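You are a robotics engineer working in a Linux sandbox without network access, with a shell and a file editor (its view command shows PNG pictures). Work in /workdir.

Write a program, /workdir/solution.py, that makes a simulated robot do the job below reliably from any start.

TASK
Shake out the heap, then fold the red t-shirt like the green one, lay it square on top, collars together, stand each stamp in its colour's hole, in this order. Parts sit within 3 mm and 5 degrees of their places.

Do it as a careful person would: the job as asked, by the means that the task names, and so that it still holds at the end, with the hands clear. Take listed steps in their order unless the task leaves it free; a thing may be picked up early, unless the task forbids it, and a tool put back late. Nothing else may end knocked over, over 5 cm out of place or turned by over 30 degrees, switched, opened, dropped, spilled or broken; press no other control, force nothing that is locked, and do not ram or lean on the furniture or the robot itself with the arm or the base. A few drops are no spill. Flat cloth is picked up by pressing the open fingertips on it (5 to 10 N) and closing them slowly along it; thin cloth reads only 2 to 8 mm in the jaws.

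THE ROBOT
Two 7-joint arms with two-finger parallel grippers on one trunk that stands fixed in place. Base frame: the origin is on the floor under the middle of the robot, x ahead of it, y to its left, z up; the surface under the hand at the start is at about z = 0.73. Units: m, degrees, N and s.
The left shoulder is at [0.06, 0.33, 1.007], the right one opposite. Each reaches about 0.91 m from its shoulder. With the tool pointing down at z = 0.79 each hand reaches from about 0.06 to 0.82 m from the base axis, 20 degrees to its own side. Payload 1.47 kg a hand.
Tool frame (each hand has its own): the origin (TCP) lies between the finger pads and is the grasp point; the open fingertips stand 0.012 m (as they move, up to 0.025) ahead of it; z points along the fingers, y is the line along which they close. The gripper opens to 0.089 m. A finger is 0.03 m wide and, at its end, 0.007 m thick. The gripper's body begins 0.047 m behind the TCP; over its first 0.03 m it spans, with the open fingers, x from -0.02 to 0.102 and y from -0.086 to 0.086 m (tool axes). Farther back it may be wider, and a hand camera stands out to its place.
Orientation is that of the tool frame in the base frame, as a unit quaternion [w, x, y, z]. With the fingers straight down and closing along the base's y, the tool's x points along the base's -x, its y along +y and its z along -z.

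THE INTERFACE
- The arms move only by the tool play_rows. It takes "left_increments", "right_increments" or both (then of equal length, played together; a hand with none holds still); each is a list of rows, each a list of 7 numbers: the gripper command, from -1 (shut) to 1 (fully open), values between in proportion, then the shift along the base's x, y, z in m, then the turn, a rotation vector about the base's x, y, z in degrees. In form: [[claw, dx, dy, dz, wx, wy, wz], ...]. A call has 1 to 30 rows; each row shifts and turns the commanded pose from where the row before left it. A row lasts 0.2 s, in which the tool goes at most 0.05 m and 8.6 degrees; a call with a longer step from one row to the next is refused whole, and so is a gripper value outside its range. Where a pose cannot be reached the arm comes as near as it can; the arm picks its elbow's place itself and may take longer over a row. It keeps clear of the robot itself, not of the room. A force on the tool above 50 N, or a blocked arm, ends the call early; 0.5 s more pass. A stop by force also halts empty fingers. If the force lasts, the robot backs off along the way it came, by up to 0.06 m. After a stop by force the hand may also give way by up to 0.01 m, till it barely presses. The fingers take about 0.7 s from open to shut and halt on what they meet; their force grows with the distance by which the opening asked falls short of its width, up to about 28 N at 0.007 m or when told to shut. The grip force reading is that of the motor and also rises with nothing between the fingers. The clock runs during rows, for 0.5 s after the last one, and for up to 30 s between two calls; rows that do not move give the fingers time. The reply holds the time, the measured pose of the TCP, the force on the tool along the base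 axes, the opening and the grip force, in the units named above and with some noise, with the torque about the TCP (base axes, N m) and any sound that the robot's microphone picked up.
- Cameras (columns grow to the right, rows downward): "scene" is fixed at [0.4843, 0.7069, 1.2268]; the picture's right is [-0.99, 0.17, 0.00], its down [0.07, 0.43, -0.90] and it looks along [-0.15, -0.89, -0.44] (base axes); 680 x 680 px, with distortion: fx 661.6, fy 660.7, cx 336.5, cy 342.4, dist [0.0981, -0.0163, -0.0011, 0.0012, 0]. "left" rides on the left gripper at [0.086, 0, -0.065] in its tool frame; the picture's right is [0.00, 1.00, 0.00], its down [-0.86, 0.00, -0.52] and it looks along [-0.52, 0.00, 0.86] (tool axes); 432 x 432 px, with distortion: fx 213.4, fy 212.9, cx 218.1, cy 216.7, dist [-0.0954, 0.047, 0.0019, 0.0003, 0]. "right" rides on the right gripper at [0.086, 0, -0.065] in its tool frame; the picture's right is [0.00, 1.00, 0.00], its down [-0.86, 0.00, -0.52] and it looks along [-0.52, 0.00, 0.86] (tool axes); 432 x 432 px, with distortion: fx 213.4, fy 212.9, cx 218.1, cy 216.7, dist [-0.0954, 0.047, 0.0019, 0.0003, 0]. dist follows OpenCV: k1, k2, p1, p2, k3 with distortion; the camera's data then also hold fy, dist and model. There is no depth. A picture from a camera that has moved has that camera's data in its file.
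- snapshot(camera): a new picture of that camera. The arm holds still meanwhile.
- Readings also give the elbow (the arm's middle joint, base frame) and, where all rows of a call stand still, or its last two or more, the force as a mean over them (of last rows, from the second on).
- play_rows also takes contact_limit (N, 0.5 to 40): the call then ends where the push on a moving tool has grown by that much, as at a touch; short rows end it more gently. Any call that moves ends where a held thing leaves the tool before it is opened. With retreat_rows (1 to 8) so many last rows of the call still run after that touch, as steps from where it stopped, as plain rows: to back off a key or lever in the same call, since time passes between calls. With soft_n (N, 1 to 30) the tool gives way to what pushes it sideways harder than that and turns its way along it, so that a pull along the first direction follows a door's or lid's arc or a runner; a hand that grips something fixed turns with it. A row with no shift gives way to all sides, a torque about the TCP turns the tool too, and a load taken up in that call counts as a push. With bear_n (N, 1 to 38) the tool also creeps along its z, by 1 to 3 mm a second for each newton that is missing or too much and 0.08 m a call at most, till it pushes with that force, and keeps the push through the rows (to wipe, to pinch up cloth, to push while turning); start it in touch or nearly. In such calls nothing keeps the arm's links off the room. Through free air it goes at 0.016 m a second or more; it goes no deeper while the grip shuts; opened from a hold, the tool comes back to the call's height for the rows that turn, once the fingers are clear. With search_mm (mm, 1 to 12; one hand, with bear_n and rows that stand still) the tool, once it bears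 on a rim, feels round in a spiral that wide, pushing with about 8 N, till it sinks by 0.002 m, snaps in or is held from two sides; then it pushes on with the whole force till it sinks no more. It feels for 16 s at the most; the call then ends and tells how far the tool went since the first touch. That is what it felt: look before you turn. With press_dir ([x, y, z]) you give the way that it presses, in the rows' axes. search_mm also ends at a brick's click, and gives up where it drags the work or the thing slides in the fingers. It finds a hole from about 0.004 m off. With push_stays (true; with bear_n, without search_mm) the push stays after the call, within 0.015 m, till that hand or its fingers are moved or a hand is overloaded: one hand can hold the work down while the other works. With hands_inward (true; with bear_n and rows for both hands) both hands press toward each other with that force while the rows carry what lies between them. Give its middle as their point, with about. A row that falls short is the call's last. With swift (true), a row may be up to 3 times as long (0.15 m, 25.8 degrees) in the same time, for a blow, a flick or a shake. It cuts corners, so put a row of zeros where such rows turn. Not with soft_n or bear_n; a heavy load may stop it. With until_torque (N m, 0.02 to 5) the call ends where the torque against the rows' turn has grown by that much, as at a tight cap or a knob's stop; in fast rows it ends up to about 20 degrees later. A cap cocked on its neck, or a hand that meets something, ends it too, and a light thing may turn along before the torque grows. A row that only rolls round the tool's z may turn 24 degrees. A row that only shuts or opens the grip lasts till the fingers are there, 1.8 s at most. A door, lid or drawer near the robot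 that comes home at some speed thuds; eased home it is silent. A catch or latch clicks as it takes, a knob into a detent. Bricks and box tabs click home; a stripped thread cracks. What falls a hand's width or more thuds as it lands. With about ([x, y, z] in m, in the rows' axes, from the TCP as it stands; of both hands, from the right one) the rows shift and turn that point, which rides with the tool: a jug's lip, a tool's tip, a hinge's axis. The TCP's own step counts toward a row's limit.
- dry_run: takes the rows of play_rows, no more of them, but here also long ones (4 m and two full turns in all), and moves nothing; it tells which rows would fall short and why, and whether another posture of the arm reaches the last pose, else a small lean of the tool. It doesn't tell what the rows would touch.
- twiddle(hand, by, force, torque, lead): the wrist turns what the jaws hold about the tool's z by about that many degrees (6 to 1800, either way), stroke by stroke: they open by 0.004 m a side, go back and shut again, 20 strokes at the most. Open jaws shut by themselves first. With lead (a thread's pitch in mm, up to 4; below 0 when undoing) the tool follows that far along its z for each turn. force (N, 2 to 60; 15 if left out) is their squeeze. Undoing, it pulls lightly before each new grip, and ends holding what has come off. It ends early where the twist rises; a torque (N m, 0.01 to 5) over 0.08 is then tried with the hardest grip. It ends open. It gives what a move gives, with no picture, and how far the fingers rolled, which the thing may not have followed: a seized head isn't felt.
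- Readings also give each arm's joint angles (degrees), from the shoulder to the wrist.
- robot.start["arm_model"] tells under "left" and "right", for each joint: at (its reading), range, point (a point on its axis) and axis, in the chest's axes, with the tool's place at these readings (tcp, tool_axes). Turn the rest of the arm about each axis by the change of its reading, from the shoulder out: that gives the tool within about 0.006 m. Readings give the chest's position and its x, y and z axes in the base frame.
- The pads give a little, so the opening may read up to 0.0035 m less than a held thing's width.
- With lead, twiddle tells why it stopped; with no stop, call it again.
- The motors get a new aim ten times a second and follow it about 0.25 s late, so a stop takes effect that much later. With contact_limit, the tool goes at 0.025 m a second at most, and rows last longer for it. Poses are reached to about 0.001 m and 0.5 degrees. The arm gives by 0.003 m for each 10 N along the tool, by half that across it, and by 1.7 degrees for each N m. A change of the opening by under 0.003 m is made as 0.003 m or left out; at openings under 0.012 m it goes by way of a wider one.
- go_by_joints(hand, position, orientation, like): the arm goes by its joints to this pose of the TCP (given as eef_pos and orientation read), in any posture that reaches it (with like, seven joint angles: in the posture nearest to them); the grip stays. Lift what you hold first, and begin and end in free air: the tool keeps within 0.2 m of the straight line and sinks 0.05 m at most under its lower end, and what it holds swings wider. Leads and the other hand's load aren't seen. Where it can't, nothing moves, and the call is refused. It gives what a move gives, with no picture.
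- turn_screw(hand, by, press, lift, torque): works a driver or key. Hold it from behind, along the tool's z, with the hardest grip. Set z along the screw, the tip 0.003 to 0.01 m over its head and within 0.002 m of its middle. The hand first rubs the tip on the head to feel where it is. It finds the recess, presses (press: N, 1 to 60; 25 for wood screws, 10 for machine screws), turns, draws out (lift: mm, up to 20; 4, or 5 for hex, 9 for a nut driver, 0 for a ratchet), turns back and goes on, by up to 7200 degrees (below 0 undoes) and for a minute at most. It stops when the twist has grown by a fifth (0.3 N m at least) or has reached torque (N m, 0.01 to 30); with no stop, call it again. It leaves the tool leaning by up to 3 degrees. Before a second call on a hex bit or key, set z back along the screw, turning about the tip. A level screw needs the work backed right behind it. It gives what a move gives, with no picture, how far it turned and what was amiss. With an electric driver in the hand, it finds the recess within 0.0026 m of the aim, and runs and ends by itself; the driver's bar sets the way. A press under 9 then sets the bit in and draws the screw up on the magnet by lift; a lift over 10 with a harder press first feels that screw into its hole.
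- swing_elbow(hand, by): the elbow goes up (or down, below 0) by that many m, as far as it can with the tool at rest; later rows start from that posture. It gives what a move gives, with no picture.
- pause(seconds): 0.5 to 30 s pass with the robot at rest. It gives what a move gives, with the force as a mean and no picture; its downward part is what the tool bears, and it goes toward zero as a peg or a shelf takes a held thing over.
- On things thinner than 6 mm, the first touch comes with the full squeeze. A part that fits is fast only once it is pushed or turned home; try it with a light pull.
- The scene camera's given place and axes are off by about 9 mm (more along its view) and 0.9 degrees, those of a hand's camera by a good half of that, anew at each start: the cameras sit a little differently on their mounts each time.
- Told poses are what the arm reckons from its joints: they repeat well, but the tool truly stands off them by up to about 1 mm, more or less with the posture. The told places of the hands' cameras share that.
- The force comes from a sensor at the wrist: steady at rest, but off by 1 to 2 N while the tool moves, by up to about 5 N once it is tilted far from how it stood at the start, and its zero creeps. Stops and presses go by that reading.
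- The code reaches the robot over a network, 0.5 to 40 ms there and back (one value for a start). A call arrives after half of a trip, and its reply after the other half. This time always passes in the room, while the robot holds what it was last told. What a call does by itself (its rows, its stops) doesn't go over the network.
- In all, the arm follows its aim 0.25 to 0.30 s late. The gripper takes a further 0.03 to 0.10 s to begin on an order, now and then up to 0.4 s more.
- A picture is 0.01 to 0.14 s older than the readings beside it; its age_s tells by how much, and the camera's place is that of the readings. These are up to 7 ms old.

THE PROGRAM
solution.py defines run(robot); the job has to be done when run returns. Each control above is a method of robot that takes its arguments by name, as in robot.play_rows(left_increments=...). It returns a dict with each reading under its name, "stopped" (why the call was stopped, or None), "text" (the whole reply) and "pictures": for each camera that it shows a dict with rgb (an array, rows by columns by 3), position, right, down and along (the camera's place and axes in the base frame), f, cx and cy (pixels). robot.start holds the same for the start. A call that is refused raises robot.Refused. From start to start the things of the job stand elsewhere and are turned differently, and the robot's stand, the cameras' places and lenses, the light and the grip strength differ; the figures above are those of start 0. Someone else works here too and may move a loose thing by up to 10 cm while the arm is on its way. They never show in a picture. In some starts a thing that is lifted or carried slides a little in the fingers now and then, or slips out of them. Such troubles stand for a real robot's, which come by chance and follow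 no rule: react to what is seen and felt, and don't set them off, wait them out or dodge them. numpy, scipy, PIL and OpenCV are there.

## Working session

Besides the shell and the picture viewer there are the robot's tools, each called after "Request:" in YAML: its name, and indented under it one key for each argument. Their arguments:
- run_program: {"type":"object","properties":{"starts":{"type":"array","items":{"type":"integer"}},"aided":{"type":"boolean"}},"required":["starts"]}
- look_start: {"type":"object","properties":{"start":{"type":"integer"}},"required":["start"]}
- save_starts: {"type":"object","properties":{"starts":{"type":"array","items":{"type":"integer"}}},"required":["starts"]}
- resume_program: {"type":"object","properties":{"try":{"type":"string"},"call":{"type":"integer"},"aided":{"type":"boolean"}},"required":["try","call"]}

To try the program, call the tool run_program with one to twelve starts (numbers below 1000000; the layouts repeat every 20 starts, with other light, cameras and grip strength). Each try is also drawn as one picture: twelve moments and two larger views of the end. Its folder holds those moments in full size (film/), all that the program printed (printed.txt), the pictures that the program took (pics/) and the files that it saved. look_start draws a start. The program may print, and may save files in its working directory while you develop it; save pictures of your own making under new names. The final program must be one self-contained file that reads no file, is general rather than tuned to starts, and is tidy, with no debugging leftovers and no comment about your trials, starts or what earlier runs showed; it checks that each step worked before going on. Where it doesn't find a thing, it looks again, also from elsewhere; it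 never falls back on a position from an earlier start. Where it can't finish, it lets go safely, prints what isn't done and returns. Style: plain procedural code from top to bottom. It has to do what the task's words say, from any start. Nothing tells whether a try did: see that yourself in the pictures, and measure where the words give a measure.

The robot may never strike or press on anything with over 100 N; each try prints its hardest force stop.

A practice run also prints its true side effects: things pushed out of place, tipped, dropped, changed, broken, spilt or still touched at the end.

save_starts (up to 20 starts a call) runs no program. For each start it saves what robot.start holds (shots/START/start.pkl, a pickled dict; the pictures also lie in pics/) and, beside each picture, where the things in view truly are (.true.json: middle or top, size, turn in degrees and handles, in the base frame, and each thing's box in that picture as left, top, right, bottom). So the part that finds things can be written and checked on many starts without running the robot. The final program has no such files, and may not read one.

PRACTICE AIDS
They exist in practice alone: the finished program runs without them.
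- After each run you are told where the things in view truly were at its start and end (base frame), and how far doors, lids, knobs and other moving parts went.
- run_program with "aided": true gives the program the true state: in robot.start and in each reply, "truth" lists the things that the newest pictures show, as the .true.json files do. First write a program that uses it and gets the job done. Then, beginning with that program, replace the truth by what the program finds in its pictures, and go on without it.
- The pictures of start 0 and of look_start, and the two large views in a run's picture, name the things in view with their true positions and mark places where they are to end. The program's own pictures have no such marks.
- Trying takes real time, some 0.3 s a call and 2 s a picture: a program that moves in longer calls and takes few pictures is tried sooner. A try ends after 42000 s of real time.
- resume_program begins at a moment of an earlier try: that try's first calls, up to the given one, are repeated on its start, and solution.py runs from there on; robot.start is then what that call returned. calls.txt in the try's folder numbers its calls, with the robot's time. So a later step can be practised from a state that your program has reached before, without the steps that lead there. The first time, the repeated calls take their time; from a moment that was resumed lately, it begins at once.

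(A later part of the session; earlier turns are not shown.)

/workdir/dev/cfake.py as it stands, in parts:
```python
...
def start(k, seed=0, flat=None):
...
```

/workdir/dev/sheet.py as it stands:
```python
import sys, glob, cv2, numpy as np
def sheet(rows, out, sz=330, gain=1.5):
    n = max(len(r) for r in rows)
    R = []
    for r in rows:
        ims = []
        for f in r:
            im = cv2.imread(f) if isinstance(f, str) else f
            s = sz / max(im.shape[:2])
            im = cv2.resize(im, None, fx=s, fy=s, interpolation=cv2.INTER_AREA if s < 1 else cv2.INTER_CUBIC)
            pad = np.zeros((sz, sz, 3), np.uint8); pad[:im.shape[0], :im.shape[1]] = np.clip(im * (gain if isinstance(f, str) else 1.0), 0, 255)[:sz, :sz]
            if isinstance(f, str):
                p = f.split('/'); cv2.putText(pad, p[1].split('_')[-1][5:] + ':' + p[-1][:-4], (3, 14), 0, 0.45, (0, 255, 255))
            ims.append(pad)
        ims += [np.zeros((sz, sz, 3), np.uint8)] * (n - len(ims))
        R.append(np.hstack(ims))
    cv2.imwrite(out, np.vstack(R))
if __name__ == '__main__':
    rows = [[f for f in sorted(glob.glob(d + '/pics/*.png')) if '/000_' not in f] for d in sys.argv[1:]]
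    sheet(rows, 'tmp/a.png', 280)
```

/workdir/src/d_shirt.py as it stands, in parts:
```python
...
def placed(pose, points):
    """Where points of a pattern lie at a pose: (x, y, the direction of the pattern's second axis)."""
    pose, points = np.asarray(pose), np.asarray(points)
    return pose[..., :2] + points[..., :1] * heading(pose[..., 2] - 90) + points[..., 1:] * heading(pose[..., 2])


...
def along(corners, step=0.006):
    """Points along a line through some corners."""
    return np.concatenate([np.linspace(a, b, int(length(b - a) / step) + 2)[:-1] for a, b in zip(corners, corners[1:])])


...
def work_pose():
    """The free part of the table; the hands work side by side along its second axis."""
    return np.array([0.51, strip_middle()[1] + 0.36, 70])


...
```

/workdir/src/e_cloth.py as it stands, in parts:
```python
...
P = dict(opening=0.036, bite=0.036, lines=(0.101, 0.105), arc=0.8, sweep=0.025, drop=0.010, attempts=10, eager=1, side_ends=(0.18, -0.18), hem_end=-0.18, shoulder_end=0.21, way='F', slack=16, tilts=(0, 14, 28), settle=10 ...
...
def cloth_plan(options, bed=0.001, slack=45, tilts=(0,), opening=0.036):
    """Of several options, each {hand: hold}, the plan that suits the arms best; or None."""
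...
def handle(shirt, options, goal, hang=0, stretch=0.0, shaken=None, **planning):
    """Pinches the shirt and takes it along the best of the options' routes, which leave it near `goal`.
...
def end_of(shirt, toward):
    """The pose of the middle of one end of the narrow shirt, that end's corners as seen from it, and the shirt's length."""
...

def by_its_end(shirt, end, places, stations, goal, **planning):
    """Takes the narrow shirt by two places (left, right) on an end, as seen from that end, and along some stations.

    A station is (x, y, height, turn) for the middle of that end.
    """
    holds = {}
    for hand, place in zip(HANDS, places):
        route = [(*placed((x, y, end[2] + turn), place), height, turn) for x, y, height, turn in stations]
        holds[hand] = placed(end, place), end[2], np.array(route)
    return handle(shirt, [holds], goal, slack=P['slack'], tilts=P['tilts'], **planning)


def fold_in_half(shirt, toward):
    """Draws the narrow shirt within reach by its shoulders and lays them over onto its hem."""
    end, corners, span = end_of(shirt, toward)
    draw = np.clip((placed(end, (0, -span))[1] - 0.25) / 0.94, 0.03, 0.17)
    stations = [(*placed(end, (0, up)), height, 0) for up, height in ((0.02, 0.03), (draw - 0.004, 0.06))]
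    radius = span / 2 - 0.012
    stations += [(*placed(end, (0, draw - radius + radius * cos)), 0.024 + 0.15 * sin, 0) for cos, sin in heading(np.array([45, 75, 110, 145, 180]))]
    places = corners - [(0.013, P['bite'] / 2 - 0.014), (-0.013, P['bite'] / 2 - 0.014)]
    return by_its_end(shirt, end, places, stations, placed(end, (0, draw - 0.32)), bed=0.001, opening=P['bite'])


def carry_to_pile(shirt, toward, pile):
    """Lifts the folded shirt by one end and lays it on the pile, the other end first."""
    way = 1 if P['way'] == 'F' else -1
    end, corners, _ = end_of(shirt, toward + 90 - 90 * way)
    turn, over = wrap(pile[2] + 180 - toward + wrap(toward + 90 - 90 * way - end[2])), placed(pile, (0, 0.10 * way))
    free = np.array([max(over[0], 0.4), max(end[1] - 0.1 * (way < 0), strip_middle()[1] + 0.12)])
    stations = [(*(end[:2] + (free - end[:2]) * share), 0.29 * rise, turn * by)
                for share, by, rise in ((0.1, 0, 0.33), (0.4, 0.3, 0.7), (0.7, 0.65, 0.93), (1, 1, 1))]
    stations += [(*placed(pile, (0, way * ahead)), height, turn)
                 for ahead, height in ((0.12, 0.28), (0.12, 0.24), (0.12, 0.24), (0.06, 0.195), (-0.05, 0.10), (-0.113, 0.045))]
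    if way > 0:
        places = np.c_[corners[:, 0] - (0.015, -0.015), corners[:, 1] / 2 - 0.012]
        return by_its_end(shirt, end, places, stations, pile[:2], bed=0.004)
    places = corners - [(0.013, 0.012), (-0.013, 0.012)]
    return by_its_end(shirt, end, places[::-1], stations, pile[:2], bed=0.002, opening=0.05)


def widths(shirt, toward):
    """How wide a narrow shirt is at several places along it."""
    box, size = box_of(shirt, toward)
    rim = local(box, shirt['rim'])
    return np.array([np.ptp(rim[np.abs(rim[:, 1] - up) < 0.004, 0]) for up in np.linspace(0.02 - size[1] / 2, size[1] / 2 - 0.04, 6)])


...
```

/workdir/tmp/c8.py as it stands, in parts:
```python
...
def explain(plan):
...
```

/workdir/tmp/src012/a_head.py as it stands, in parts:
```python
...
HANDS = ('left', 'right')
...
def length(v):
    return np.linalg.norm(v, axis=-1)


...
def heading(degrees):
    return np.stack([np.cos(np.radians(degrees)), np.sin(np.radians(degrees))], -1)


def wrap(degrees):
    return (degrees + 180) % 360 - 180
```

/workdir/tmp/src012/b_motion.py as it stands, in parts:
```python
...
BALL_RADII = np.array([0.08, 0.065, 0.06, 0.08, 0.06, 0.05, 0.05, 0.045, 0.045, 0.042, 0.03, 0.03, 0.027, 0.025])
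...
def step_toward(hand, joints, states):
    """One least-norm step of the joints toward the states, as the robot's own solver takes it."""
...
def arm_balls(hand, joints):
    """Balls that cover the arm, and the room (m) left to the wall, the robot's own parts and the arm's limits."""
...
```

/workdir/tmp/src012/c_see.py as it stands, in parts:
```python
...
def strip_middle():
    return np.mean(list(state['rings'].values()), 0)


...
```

```bash
cd /workdir; cat tmp/c8.py; grep -h -B3 "STEP half\|STEP pile" runs/012_start{11,15,17,19}/log.txt | grep -v "^#" | cut -c1-200; grep -h "option" runs/012_start{11,15,17,19}/log.txt | cut -c1-40 | tr '\n' ' '; grep -h "FOLDED\|SHIRT.*side" runs/012_start*/log.txt | cut -c1-150
```

```text
"""What limits a planned step."""
import sys; sys.path.insert(0,'/workdir/dev')
import off
from crep import *
import cfake
def explain(plan):
    for hand,(way,joints) in plan.items():
        j=joints[None].copy(); rows=[]
        for i,(a,b) in enumerate(zip(way,way[1:])):
            worst=np.ones(8)
            for s in np.linspace(a,b,13)[1:]:
                for _ in range(2): j=step_toward(hand,j,s[None])
                tcp,axes,points,d=arm_pose(hand,j); balls,_=arm_balls(hand,j); top,elbow,wrist=points[:,1],points[:,3],points[:,5]
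                low,high=np.array(state['model'][hand]['range']).T
                t=[(balls[...,1]-BALL_RADII).min()-state['wall'],0.5*(elbow[0,1]-state['wall']-ELBOW_TO_WALL),(length(balls[...,:2])-BALL_RADII).min(),(length(balls[:,9:,:2]-shoulder(hand)[:2])-BALL_RADII[9:]).min()-0.06,0.002*np.minimum(j-low,high-j).min(),0.655-length(wrist-top)[0],-length(tcp[0]-s[:3])+0.02,1]
                worst=np.minimum(worst,t)
            k=np.argmin(worst)
            if worst[k]<0.015: print('   ',hand,i+1,['wall','elbow','trunk','shoulder','joint','reach','track'][k],round(worst[k],3),'track',round(0.02-worst[6],3),b.round(3)[:6],j[0].round())
def handle(shirt, options, goal, hang=0, stretch=0.0, shaken=None, **planning):
    plan, holds = cloth_plan(options, **planning)
    if plan: explain(plan)
    return plan and True
off.handle=handle
off.note=lambda *a: print('  room',round(float(a[1]),3)) if a[0]=='option' else None
if __name__=='__main__':
    data=pickle.load(open('tmp/states%s.pkl'%sys.argv[1],'rb'))
    for spec in sys.argv[2:]:
        kn,step,side=spec.split(':'); k,n=map(int,kn.split('#'))
        e=[e for e in data if (e['k'],e['n'])==(k,n)][0]; cfake.start(k); state['rings']=e['p']['rings']
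        print(spec); spreading_step(survey(e['shirt']),step,int(side))
   > stopped in row 4 (left hand): the held thing left the tool; the commanded pose is now the measured one
  * STEP pile False
--
   > left hand out of reach, approached as far as the arm can: row 2 (row 2: the arm would meet the other arm; short by 0.011 m and 0.0 degrees)
  * STEP half False
--
   > left hand out of reach, approached as far as the arm can: row 2 (row 2: the arm would meet the other arm; short by 0.011 m and 0.0 degrees)
  * STEP pile False
--
  * STEP half True
--
  * TRUE {'centre': [0.548, 0.196, 0.748], 'corners': [[0.443, 0.161, 0.733], [0.564, 0.062, 0.749], [0.661, 0.231, 0.754], [0.554, 0.357, 0.732]], 'top_z': 0.803, 'own_corners': [[0.579, 0.272, 0.747
  * FOLDED 0 True (array([   0.5517,    0.2083, -124.2611]), array([0.1935, 0.2427]))
  * option -0.0152 0.0022 {'left': (array([  0.4507,   0.1655,   0.759 , -79.2611,   0.    ,  -0.    ,   0.036 ]), array([-10., -17.,  -0., 113.,  -0.,  85.,  90.])), 'right': (array([  0.5593,   0.07
  * STEP pile None
--
  * STEP half True
--
  * STEP pile True
  * option 0.0449 0.0888 {'left': (array   * option 0.0498 0.087 {'left': (array(   * option 0.0461 0.089 {'left': (array(   * option 0.011 0.097 {'left': (array([   * option 0.0169 0.0807 {'left': (array   * option -0.05 -0.0212 {'left': (array   * option -0.0001 0.0859 {'left': (arra   * option -0.05 0.0277 {'left': (array(   * option -0.0074 0.067 {'left': (array   * option -0.0001 0.0905 {'left': (arra   * option 0.023 0.1139 {'left': (array(   * option 0.0211 0.0562 {'left': (array   * option 0.049 0.0881 {'left': (array(   * option 0.0496 0.0865 {'left': (array   * option 0.0452 0.0888 {'left': (array   * option 0.011 0.0966 {'left': (array(   * option 0.0184 0.0931 {'left':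 (array   * option 0.0006 0.0868 {'left': (array   * option -0.0063 0.0672 {'left': (arra   * option 0.0129 0.099 {'left': (array(   * option 0.0007 0.0864 {'left': (array   * option 0.0254 0.1108 {'left': (array   * option 0.018 0.0656 {'left': (array(   * option 0.024 0.0857 {'left': (array(   * option 0.0478 0.089 {'left': (array(   * option 0.0498 0.087 {'left': (array(   * option 0.0476 0.0889 {'left': (array   * option 0.0112 0.0973 {'left': (array   * option 0.0208 0.1109 {'left': (array   * option -0.0643 -0.029 {'left': (arra   * option 0.0229 0.0714 {'left': (array   * option -0.0542 0.0194 {'left': (arra   * option -0.0021 0.0838 {'left': (arra   * option -0.05 0.0344 {'left': (array(   * option -0.0027 0.0803 {'left': (arra   * option -0.0019 0.0887 {'left': (arra   * option 0.0291 0.1087 {'left': (array   * option 0.0325 0.1078 {'left': (array   * option -0.0152 0.0022 {'left': (arra   * option 0.0344 0.0811 {'left': (array   * option 0.0488 0.0897 {'left': (array   * option 0.0496 0.0881 {'left': (array   * option 0.0103 0.0959 {'left': (array   * option 0.0151 0.0919 {'left': (array   * option -0.0068 0.0743 {'left': (arra   * option 0.0154 0.1025 {'left': (array   * option 0.001 0.0872 {'left': (array(   * option 0.0282 0.1168 {'left': (array   * option 0.019 0.0645 {'left': (array(   * option 0.0244 0.0755 {'left': (array   * SHIRT 6 side area 0.1449 print 0 [   0.5309    0.4282 -103.5629] misfit 0.003748369 hems [1, -1] collar True sleeves 0.2015 0.2502
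  * FOLDED 1 True (array([  0.5564,   0.2071, 261.9643]), array([0.3115, 0.4507]))
  * FOLDED -1 True (array([   0.4837,    0.2118, -107.5256]), array([0.159 , 0.4431]))
  * SHIRT 5 side area 0.1441 print 0 [   0.5389    0.4125 -103.6412] misfit 0.0082904585 hems [1, -1] collar True sleeves 0.245 0.2474
  * SHIRT 6 side area 0.1415 print 0 [   0.5258    0.4201 -100.9409] misfit 0.009197642 hems [1, -1] collar True sleeves 0.2407 0.2477
  * SHIRT 7 side area 0.1426 print 0 [   0.5296    0.4254 -101.2008] misfit 0.008552921 hems [1, -1] collar True sleeves 0.2426 0.2473
  * FOLDED 1 True (array([  0.5698,   0.2099, 262.4054]), array([0.3087, 0.4412]))
  * FOLDED -1 True (array([   0.4958,    0.2176, -104.7435]), array([0.1455, 0.4404]))
  * FOLDED 0 False (array([   0.4924,    0.2149, -106.6992]), array([0.1471, 0.4391]))
  * SHIRT 6 side area 0.1358 print 0 [   0.6522    0.3948 -114.6114] misfit 0.008505331 hems [1, -1] collar True sleeves 0.2484 0.1806
  * SHIRT 7 side area 0.1395 print 0 [   0.5307    0.4215 -102.5353] misfit 0.010642417 hems [1, -1] collar True sleeves 0.2428 0.2349
  * SHIRT 8 side area 0.1359 print 0 [   0.5222    0.4205 -100.3176] misfit 0.019762952 hems [1, -1] collar True sleeves 0.2422 0.2331
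  * SHIRT 6 side area 0.1419 print 0 [   0.532    0.416 -102.977] misfit 0.010562094 hems [1, -1] collar True sleeves 0.2059 0.2428
  * SHIRT 7 side area 0.1504 print 0 [   0.6214    0.4151 -117.7188] misfit 0.0027142446 hems [1, -1] collar True sleeves 0.2537 0.2446
  * FOLDED 1 True (array([  0.5872,   0.1907, 242.2892]), array([0.3195, 0.4441]))
  * FOLDED -1 True (array([   0.5308,    0.2254, -118.2288]), array([0.1673, 0.4469]))
  * FOLDED 0 False (array([  0.5231,   0.2171, 242.5109]), array([0.1679, 0.4435]))
  * SHIRT 7 side area 0.1426 print 0 [   0.6468    0.3952 -116.3943] misfit 0.004647481 hems [1, -1] collar True sleeves 0.2521 0.1914
  * FOLDED 1 True (array([  0.5992,   0.1793, 245.4723]), array([0.2586, 0.4466]))
  * FOLDED -1 True (array([   0.5496,    0.2004, -121.4296]), array([0.1566, 0.4416]))
  * FOLDED 0 True (array([   0.5517,    0.2083, -124.2611]), array([0.1935, 0.2427]))
  * SHIRT 5 side area 0.1468 print 0 [   0.5318    0.4189 -102.9892] misfit 0.0052660573 hems [1, -1] collar True sleeves 0.2437 0.2487
  * FOLDED 1 True (array([  0.562 ,   0.1951, 258.1323]), array([0.326 , 0.4406]))
  * FOLDED -1 True (array([  0.4939,   0.2123, 258.0092]), array([0.1593, 0.4406]))
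  * SHIRT 5 side area 0.1333 print 0 [   0.525     0.4171 -103.1926] misfit 0.018897174 hems [1, -1] collar True sleeves 0.2094 0.2442
  * SHIRT 6 side area 0.1461 print 0 [   0.6176    0.4086 -117.0536] misfit 0.005318389 hems [1, -1] collar True sleeves 0.256 0.2246
  * FOLDED 1 True (array([  0.5771,   0.1955, 244.7369]), array([0.3016, 0.4416]))
  * FOLDED -1 True (array([   0.5259,    0.2215, -118.1416]), array([0.1639, 0.4406]))
  * FOLDED 0 True (array([   0.5032,    0.1821, -119.3578]), array([0.1668, 0.2282]))
  * SHIRT 5 side area 0.1438 print 0 [   0.5429    0.4263 -104.3347] misfit 0.004281955 hems [1, -1] collar True sleeves 0.1945 0.2496
  * FOLDED 1 True (array([  0.5643,   0.2052, 258.0849]), array([0.322 , 0.4441]))
  * FOLDED -1 True (array([  0.4971,   0.2198, 256.7595]), array([0.1632, 0.4465]))
```

```bash
cd /workdir; cat > tmp/c14.py <<'EOF'
"""Feasibility of half fold and carry for ideal strips."""
import sys; sys.path.insert(0,'/workdir/dev'); sys.path.insert(0,'/workdir/tmp')
import off, cfake, c8
from off import *
def ideal(pose,corners):
    rim=placed(pose,along(np.r_[corners,corners[:1]],0.002)); return dict(rim=rim,cloth=rim,print=rim)
W=0.09
STRIP=np.array([(W,0),(W,0.419),(0.052,0.44),(0,0.425),(-0.052,0.44),(-W,0.419),(-W,0)])
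PACKET=np.array([(W,0),(W,0.205),(0.052,0.226),(0,0.21),(-0.052,0.226),(-W,0.205),(-W,0)])
last={}
def h2(shirt, options, goal, hang=0, stretch=0.0, shaken=None, **planning):
    plans=[]
    _bp=off.best_plan
    def bp(w,c):
        r,p=_bp(w,c); plans.append((r,p)); return r,p
    off.best_plan=bp; cloth_plan(options,**planning); off.best_plan=_bp
    r,p=max(plans,key=lambda e:e[0]); last.update(room=r,plan=p,goal=goal)
    return True
off.handle=h2; off.note=lambda *a:None
if __name__=='__main__':
  cfake.start(0)
  for pose in ((0.535,0.425,257),(0.56,0.44,257),(0.62,0.41,243),(0.65,0.395,244),(0.575,0.42,250)):
    pose=np.array(pose); off.fold_in_half(ideal(pose,STRIP),pose[2]); print(pose,'half',round(last['room'],3),[last['plan'][h][0][3,4:6].round() for h in HANDS]); c8.explain(last['plan'])
    fold=np.r_[last['goal']+0.105*heading(pose[2]),pose[2]+180]
    for way in 'FC':
        P['way']=way; off.carry_to_pile(ideal(fold,PACKET),pose[2],np.array([0.367,-0.268,0])); print('  carry',way,round(last['room'],3),[last['plan'][h][0][3,4:6].round() for h in HANDS]); c8.explain(last['plan'])
EOF
OMP_NUM_THREADS=1 python3 tmp/c14.py | cut -c1-170
```

```text
[  0.535   0.425 257.   ] half 0.011 [array([ 26., -10.]), array([-0.,  0.])]
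  carry F 0.021 [array([28., -2.]), array([-0.,  0.])]
  carry C 0.0 [array([12., -7.]), array([ 9., -2.])]
    right 1 reach 0.006 track 0.003 [  0.565   0.211   0.846 167.      8.867  -2.047] [-117.  -82.   96.   26.   74.   89.   50.]
    right 2 reach 0.006 track 0.002 [  0.565   0.211   0.782 167.      8.867  -2.047] [-115.  -87.   97.   29.   76.   83.   49.]
    right 3 reach 0.007 track 0.0 [  0.565   0.211   0.758 167.      8.867  -2.047] [-115.  -89.   97.   29.   76.   81.   49.]
    right 4 reach 0.007 track 0.0 [  0.565   0.211   0.77  167.      8.867  -2.047] [-115.  -88.   97.   29.   76.   82.   49.]
    right 5 reach 0.01 track 0.0 [  0.556   0.196   0.852 167.      7.499   8.047] [-100.  -78.   97.   60.   81.   80.   33.]
    right 8 trunk 0.006 track 0.0 [ 0.367  0.079  1.044 90.     0.     0.   ] [-67. -66.  68.  91.  64. 110. 102.]
    right 9 trunk 0.013 track 0.0 [  0.222  -0.35    1.037  90.    -18.91    1.844] [-57. -58.  30. 140.  15. 109.  50.]
[  0.56   0.44 257.  ] half -0.057 [array([-0.,  0.]), array([-0.,  0.])]
  carry F 0.021 [array([28.,  1.]), array([-0.,  0.])]
  carry C -0.012 [array([12., -7.]), array([17., -1.])]
    right 1 reach 0.006 track 0.006 [  0.59    0.226   0.846 175.     16.968  -1.485] [-119.  -84.   92.   20.   74.   82.   46.]
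    right 2 reach 0.007 track 0.006 [  0.59    0.226   0.782 175.     16.968  -1.485] [-121.  -88.  106.   19.   61.   75.   48.]
    right 3 reach 0.006 track 0.002 [  0.59    0.226   0.758 175.     16.968  -1.485] [-122.  -88.  124.   20.   44.   70.   50.]
    right 4 reach 0.006 track 0.002 [  0.59    0.226   0.77  175.     16.968  -1.485] [-122.  -84.  140.   22.   28.   68.   52.]
    right 5 joint -0.031 track 0.004 [  0.58    0.21    0.852 175.     11.692  12.341] [-142.  -94.  141.  -18.   39.   83.   54.]
    right 6 joint -0.034 track 0.0 [  0.521   0.159   0.958 151.9     2.714   2.938] [-141.  -81.  143.  -17.   39.  109.   78.]
    right 7 joint -0.057 track 0.0 [  0.446   0.116   1.024 124.95    0.      0.   ] [-143.  -79.  148.  -31.   41.  127.  112.]
    right 8 joint -0.089 track 0.0 [ 0.368  0.091  1.044 98.     0.     0.   ] [-143.  -83.  154.  -48.   41.  138.  148.]
    right 9 joint -0.172 track 0.0 [  0.223  -0.353   1.037  98.    -18.91    1.844] [-154.  -75.  223.  -89.   42.  222.  164.]
    right 10 joint -0.183 track 0.0 [  0.223  -0.353   0.997  98.    -18.91    1.844] [-153.  -82.  225.  -94.   49.  223.  167.]
    right 11 joint -0.183 track 0.0 [  0.223  -0.353   0.997  98.    -18.91    1.844] [-153.  -82.  225.  -94.   49.  223.  167.]
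    right 12 joint -0.186 track 0.0 [ 0.277 -0.352  0.95  98.    -4.988  0.35 ] [-153.  -92.  227.  -96.   80.  225.  188.]
    right 13 joint -0.184 track 0.0 [ 0.385 -0.352  0.854 98.     0.    -0.   ] [-148.  -99.  243.  -82.  104.  245.  217.]
    right 14 joint -0.156 track 0.0 [ 0.448 -0.352  0.799 98.     0.    -0.   ] [-151. -101.  248.  -68.  109.  255.  227.]
[  0.62   0.41 243.  ] half 0.022 [array([ 23., -16.]), array([-0.,  0.])]
  carry F 0.017 [array([ 10., -10.]), array([-0.,  0.])]
  carry C -0.022 [array([12., -6.]), array([22., -8.])]
    right 1 reach 0.014 track 0.001 [  0.595   0.196   0.847 161.     22.052  -7.593] [-108.  -80.  105.   41.   53.   74.   55.]
    right 2 reach 0.014 track 0.0 [  0.595   0.196   0.783 161.     22.052  -7.593] [-107.  -85.  107.   42.   55.   69.   56.]
    right 3 reach 0.015 track 0.0 [  0.595   0.196   0.759 161.     22.052  -7.593] [-108.  -87.  107.   42.   56.   67.   57.]
    right 4 reach 0.015 track 0.0 [  0.595   0.196   0.771 161.     22.052  -7.593] [-107.  -86.  107.   42.   55.   68.   56.]
    right 9 trunk 0.012 track 0.0 [  0.222  -0.347   1.037  98.    -16.962 -12.019] [-41. -60.  30. 143.   7. 103.  56.]
[  0.65    0.395 244.   ] half 0.009 [array([10., -9.]), array([-0.,  0.])]
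  carry F 0.017 [array([10., -9.]), array([-0.,  0.])]
  carry C -0.025 [array([14., -2.]), array([33., -6.])]
    right 9 trunk 0.007 track 0.0 [  0.222  -0.347   1.037 106.    -15.051 -11.613] [-39. -61.  28. 144.   8. 103.  49.]
[  0.575   0.42  250.   ] half 0.02 [array([ 23., -16.]), array([-0.,  0.])]
  carry F 0.021 [array([28., -2.]), array([-0.,  0.])]
  carry C 0.007 [array([ 26., -10.]), array([13., -1.])]
    right 1 reach 0.012 track 0.001 [  0.579   0.204   0.846 176.     12.54   -0.877] [-110.  -82.   94.   39.   75.   83.   35.]
    right 2 reach 0.012 track 0.0 [  0.579   0.204   0.782 176.     12.54   -0.877] [-109.  -88.   96.   42.   77.   78.   35.]
    right 3 reach 0.015 track 0.0 [  0.579   0.204   0.758 176.     12.54   -0.877] [-109.  -90.   96.   41.   78.   76.   35.]
    right 4 reach 0.015 track 0.0 [  0.579   0.204   0.77  176.     12.54   -0.877] [-109.  -89.   96.   42.   77.   77.   35.]
    right 8 trunk 0.007 track 0.0 [  0.369   0.078   1.044 106.      0.      0.   ] [-67. -66.  68.  91.  64. 110.  86.]
    right 9 trunk 0.013 track 0.0 [  0.224  -0.352   1.037 106.    -18.91    1.844] [-57. -57.  30. 140.  15. 109.  34.]
```

```bash
cd /workdir; python3 - <<'EOF'
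f='src/e_cloth.py'; s=open(f).read()
a=s.index("def fold_in_half"); b=s.index("def carry_to_pile")
s=s[:a]+'''def fold_in_half(shirt, toward):
    """Draws the narrow shirt within reach by its shoulders and lays them over onto its hem."""
    end, corners, span = end_of(shirt, toward)
    wanted, room = placed(end, (0, -span))[1] - 0.26, end[1] - strip_middle()[1] + 0.04
    draw = max(min(wanted, room) / 0.94, -0.035)
    back = 0.328 - 1.4 * (P['bite'] - 0.036)
    stations = [(*placed(end, (0, up)), height, 0) for up, height in
                ((draw / 2, 0.07), (draw, 0.12), (draw - 0.086, 0.168), (draw - 0.196, 0.162), (draw - 0.281, 0.10), (draw - back, 0.028))]
    places = corners - [(0.013, P['bite'] / 2 - 0.014), (-0.013, P['bite'] / 2 - 0.014)]
    return by_its_end(shirt, end, places, stations, placed(end, (0, draw - 0.275)), bed=0.001, opening=P['bite'])


'''+s[b:]
open(f,'w').write(s)
f='src/d_shirt.py'; s=open(f).read()
s=s.replace("np.array([0.51, strip_middle()[1] + 0.36, 70])","np.array([0.495, strip_middle()[1] + 0.36, 70])")
open(f,'w').write(s)
f='tmp/c14.py'; s=open(f).read()
s=s.replace("pose=np.array(pose);","pose=np.array(pose)-(0.015,0.2*(K==13),0);").replace("cfake.start(0)","K=int(sys.argv[1]); cfake.start(K)").replace("0.367,-0.268,0","0.367,-0.268-0.2*(K==13),0").replace("; c8.explain(last['plan'])","; len(sys.argv)>2 and c8.explain(last['plan'])")
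open(f,'w').write(s)
EOF
(OMP_NUM_THREADS=1 python3 tmp/c14.py 0 > tmp/o1.txt & OMP_NUM_THREADS=1 python3 tmp/c14.py 13 > tmp/o2.txt; wait); cat tmp/o1.txt tmp/o2.txt
```

```text
[  0.52    0.425 257.   ] half 0.002 [array([ 26., -10.]), array([-0.,  0.])]
  carry F 0.018 [array([27., -6.]), array([-0.,  0.])]
  carry C 0.004 [array([12., -7.]), array([ 1., -0.])]
[  0.545   0.44  257.   ] half -0.017 [array([28.,  1.]), array([-0.,  0.])]
  carry F 0.013 [array([27., -6.]), array([-0.,  0.])]
  carry C 0.005 [array([12., -7.]), array([ 3., -1.])]
[  0.605   0.41  243.   ] half 0.019 [array([ 20., -19.]), array([-0.,  0.])]
  carry F 0.021 [array([26., -9.]), array([-0.,  0.])]
  carry C 0.008 [array([12., -6.]), array([ 2., -1.])]
[  0.635   0.395 244.   ] half 0.013 [array([12., -8.]), array([-0.,  0.])]
  carry F 0.017 [array([10., -9.]), array([-0.,  0.])]
  carry C 0.005 [array([13., -6.]), array([ 8., -3.])]
[  0.56   0.42 250.  ] half -0.007 [array([12., -7.]), array([-0.,  0.])]
  carry F 0.022 [array([27., -6.]), array([-0.,  0.])]
  carry C 0.006 [array([11., -8.]), array([ 1., -0.])]
[  0.52    0.225 257.   ] half 0.033 [array([28.,  1.]), array([-0.,  0.])]
  carry F 0.029 [array([ 26., -10.]), array([-0.,  0.])]
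  carry C 0.005 [array([14., -3.]), array([ 7., -2.])]
[  0.545   0.24  257.   ] half 0.032 [array([28.,  1.]), array([-0.,  0.])]
  carry F 0.029 [array([27., -6.]), array([-0.,  0.])]
  carry C 0.001 [array([14., -3.]), array([ 8., -3.])]
[  0.605   0.21  243.   ] half 0.022 [array([14., -3.]), array([-0.,  0.])]
  carry F 0.017 [array([ 10., -10.]), array([-0.,  0.])]
  carry C 0.006 [array([26., -9.]), array([15., -3.])]
[  0.635   0.195 244.   ] half 0.042 [array([28., -5.]), array([-0.,  0.])]
  carry F 0.029 [array([ 21., -19.]), array([-0.,  0.])]
  carry C 0.01 [array([27., -9.]), array([20., -3.])]
[  0.56   0.22 250.  ] half 0.02 [array([14., -1.]), array([-0.,  0.])]
  carry F 0.021 [array([ 26., -10.]), array([-0.,  0.])]
  carry C -0.001 [array([13., -5.]), array([12., -1.])]
```

```bash
cd /workdir; cat > tmp/c15.py <<'EOF'
import sys; sys.path.insert(0,'/workdir/tmp')
from c14 import *
cfake.start(0)
def apart(plan):
    J={h:plan[h][1][None].copy() for h in HANDS}; out=[]
    for i in range(len(plan['left'][0])-1):
        w=1
        for f in np.linspace(0,1,7)[1:]:
            B={}
            for h in HANDS:
                s=plan[h][0][i]*(1-f)+f*plan[h][0][i+1]
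                for _ in range(3): J[h]=step_toward(h,J[h],s[None])
                B[h]=arm_balls(h,J[h])[0][0]
            D=length(B['left'][:,None]-B['right'][None])-BALL_RADII-BALL_RADII[:,None]
            if D.min()<w: w=D.min(); k=np.unravel_index(D.argmin(),D.shape)
        out.append((i+1,round(float(w),3),int(k[0]),int(k[1]),J['left'][0].round().astype(int).tolist(),J['right'][0].round().astype(int).tolist()))
    for o in out: print('    ',o)
for pose in ((0.545,0.44,257),(0.56,0.42,250)):
    pose=np.array(pose); off.fold_in_half(ideal(pose,STRIP),pose[2]); print(pose,last['room']); c8.explain(last['plan']); apart(last['plan'])
EOF
OMP_NUM_THREADS=1 python3 tmp/c15.py | cut -c1-170
```

```text
[  0.545   0.44  257.   ] -0.01729854235094952
     (1, 0.018, 7, 3, [53, -5, -7, 150, -55, 27, 97], [-96, -48, 118, 96, 46, 65, 22])
     (2, 0.019, 7, 3, [52, 8, -8, 147, -74, 20, 116], [-99, -53, 123, 97, 51, 59, 20])
     (3, 0.007, 6, 4, [52, 13, -9, 145, -81, 18, 124], [-100, -55, 125, 97, 53, 57, 19])
     (4, 0.008, 6, 4, [52, 10, -8, 146, -77, 19, 120], [-99, -54, 124, 97, 52, 58, 19])
     (5, 0.008, 7, 3, [57, 9, 1, 136, -52, 32, 105], [-91, -41, 113, 114, 46, 57, 12])
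     (6, -0.007, 7, 3, [62, 14, 6, 119, -41, 45, 100], [-80, -31, 95, 126, 37, 57, 6])
     (7, -0.016, 7, 3, [58, -2, 4, 132, -37, 44, 90], [-83, -34, 100, 111, 37, 67, 16])
     (8, -0.012, 7, 3, [52, -16, -4, 148, -40, 37, 82], [-95, -45, 113, 90, 42, 74, 25])
     (9, 0.017, 7, 3, [41, -15, -11, 159, -57, 21, 85], [-105, -58, 122, 71, 48, 75, 32])
     (10, 0.032, 6, 6, [31, 1, -13, 155, -101, 10, 119], [-109, -68, 127, 61, 52, 70, 36])
[  0.56   0.42 250.  ] -0.006527802290128379
     (1, 0.021, 12, 9, [67, -10, -24, 153, -20, 23, 32], [-87, -44, 114, 106, 46, 62, 28])
     (2, 0.021, 12, 9, [68, 4, -25, 155, -15, 8, 30], [-91, -49, 120, 107, 52, 56, 25])
     (3, 0.021, 12, 9, [66, 10, -22, 155, -10, 3, 27], [-93, -52, 123, 107, 55, 54, 24])
     (4, 0.021, 12, 9, [67, 7, -24, 155, -12, 5, 28], [-92, -51, 122, 107, 53, 55, 24])
     (5, 0.01, 7, 4, [76, 2, -22, 145, -16, 21, 41], [-80, -38, 108, 123, 46, 54, 20])
     (6, -0.006, 7, 4, [81, 5, -17, 132, -13, 33, 47], [-61, -31, 82, 135, 38, 56, 16])
     (7, -0.003, 7, 4, [77, -12, -21, 140, -17, 40, 40], [-70, -32, 92, 118, 36, 65, 26])
     (8, 0.019, 7, 4, [70, -24, -28, 150, -23, 40, 31], [-88, -42, 110, 96, 41, 72, 33])
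     (9, 0.021, 12, 9, [63, -21, -40, 159, -29, 26, 20], [-100, -56, 121, 76, 48, 74, 39])
     (10, 0.021, 12, 9, [78, -4, -61, 162, -8, 6, -3], [-108, -68, 127, 61, 51, 72, 44])
```

```bash
cd /workdir; python3 - <<'EOF'
f='src/e_cloth.py'; s=open(f).read()
a=s.index("def by_its_end"); b=s.index("def widths")
s=s[:a]+'''def end_holds(end, places, stations):
    """The holds that take two places (left, right) on an end, as seen from that end, along some stations.

    A station is (x, y, height, turn) for the middle of that end.
    """
    return {hand: (placed(end, place), end[2], np.array([(*placed((x, y, end[2] + turn), place), height, turn) for x, y, height, turn in stations]))
            for hand, place in zip(HANDS, places)}


def fold_in_half(shirt, toward):
    """Draws the narrow shirt within reach by its shoulders and lays them over onto its hem."""
    end, corners, span = end_of(shirt, toward)
    places = corners - [(0.013, P['bite'] / 2 - 0.014), (-0.013, P['bite'] / 2 - 0.014)]
    longest = min(placed(end, (0, -span))[1] - 0.26, end[1] - strip_middle()[1] + 0.04) / 0.94
    back = 0.328 - 1.4 * (P['bite'] - 0.036)
    options = []
    for draw in np.unique(np.maximum(longest - np.array([0, 0.03, 0.06]), -0.035)):
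        stations = [(*placed(end, (0, up)), height, 0) for up, height in
                    ((draw / 2, 0.07), (draw, 0.12), (draw - 0.086, 0.168), (draw - 0.196, 0.162), (draw - 0.281, 0.10), (draw - back, 0.028))]
        options += [end_holds(end, pair, stations) for pair in (places, places[::-1])]
    return handle(shirt, options, placed(end, (0, longest - 0.3)), bed=0.001, opening=P['bite'], slack=P['slack'], tilts=P['tilts'])


def carry_to_pile(shirt, toward, pile):
    """Lifts the folded shirt by one end and lays it on the pile, the other end first."""
    way = 1 if P['way'] == 'F' else -1
    end, corners, _ = end_of(shirt, toward + 90 - 90 * way)
    turn, over = wrap(pile[2] + 90 + 90 * way - end[2]), placed(pile, (0, 0.10 * way))
    free = np.array([max(over[0], 0.4), max(end[1] - 0.1 * (way < 0), strip_middle()[1] + 0.12)])
    stations = [(*(end[:2] + (free - end[:2]) * share), 0.29 * rise, turn * by)
                for share, by, rise in ((0.1, 0, 0.33), (0.4, 0.3, 0.7), (0.7, 0.65, 0.93), (1, 1, 1))]
    stations += [(*placed(pile, (0, way * ahead)), height, turn)
                 for ahead, height in ((0.12, 0.28), (0.12, 0.24), (0.12, 0.24), (0.06, 0.195), (-0.05, 0.10), (-0.113, 0.045))]
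    if way > 0:
        places = np.c_[corners[:, 0] - (0.014, -0.014), corners[:, 1] / 2 - 0.012]
        return handle(shirt, [end_holds(end, places, stations)], pile[:2], bed=0.004, slack=P['slack'], tilts=P['tilts'])
    places = corners - [(0.013, 0.012), (-0.013, 0.012)]
    return handle(shirt, [end_holds(end, places[::-1], stations)], pile[:2], bed=0.002, opening=0.05, slack=P['slack'], tilts=P['tilts'])


'''+s[b:]
open(f,'w').write(s)
EOF
cat > tmp/c15.py <<'EOF'
import sys; sys.path.insert(0,'/workdir/tmp')
from c14 import *
cfake.start(0)
rooms=[]
off.note=lambda *a: rooms.append(round(float(a[1]),3)) if a[0]=='option' else None
for th in eval(sys.argv[1]):
  for c in ((0.495,0.22),(0.47,0.22),(0.525,0.22),(0.495,0.25)):
    pose=np.r_[c-0.22*heading(th),th]; rooms.clear(); t=time.time(); off.fold_in_half(ideal(pose,STRIP),pose[2]); print(th,c,rooms[::2],rooms[1::2],round(time.time()-t,1))
EOF
(OMP_NUM_THREADS=1 python3 tmp/c15.py "238,244,250" > tmp/o1.txt & OMP_NUM_THREADS=1 python3 tmp/c15.py "256,262" > tmp/o2.txt; wait); cat tmp/o1.txt tmp/o2.txt
```

```text
238 (0.495, 0.22) [0.024, 0.022, 0.02] [-0.06, -0.054, -0.051] 7.6
238 (0.47, 0.22) [0.017, 0.017, 0.022] [-0.058, -0.058, -0.056] 6.7
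238 (0.525, 0.22) [0.016, 0.016, 0.017] [-0.065, -0.052, -0.05] 6.8
238 (0.495, 0.25) [0.024, 0.023, 0.021] [-0.058, -0.052, -0.053] 6.8
244 (0.495, 0.22) [0.022, 0.021, 0.02] [-0.052, -0.05, -0.05] 7.6
244 (0.47, 0.22) [0.02, 0.022, 0.021] [-0.054, -0.05, -0.05] 9.0
244 (0.525, 0.22) [0.004, -0.004, 0.019] [-0.025, -0.062, -0.049] 8.7
244 (0.495, 0.25) [0.014, 0.021, 0.021] [-0.056, -0.05, -0.05] 9.7
250 (0.495, 0.22) [0.02, 0.012, -0.014] [-0.013, -0.048, -0.046] 9.5
250 (0.47, 0.22) [0.021, 0.01, -0.003] [-0.05, -0.05, -0.05] 8.7
250 (0.525, 0.22) [0.007, 0.002, 0.011] [-0.011, -0.013, -0.049] 9.9
250 (0.495, 0.25) [0.007, 0.012, -0.008] [-0.014, -0.047, -0.045] 9.4
256 (0.495, 0.22) [0.018, 0.009, -0.0] [-0.005, -0.044, -0.041] 7.7
256 (0.47, 0.22) [0.007, 0.01, 0.005] [-0.007, -0.042, -0.038] 6.7
256 (0.525, 0.22) [-0.018, -0.025, -0.03] [-0.001, -0.005, -0.044] 6.8
256 (0.495, 0.25) [0.017, 0.005, -0.004] [-0.005, -0.044, -0.04] 6.8
262 (0.495, 0.22) [-0.062, -0.064, -0.001] [-0.002, -0.007, -0.013] 7.9
262 (0.47, 0.22) [0.008, 0.001, -0.017] [-0.007, -0.01, -0.031] 8.8
262 (0.525, 0.22) [-0.063, -0.001, -0.001] [-0.001, -0.002, -0.006] 8.6
262 (0.495, 0.25) [-0.063, -0.064, -0.001] [-0.005, -0.011, -0.016] 8.3
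```

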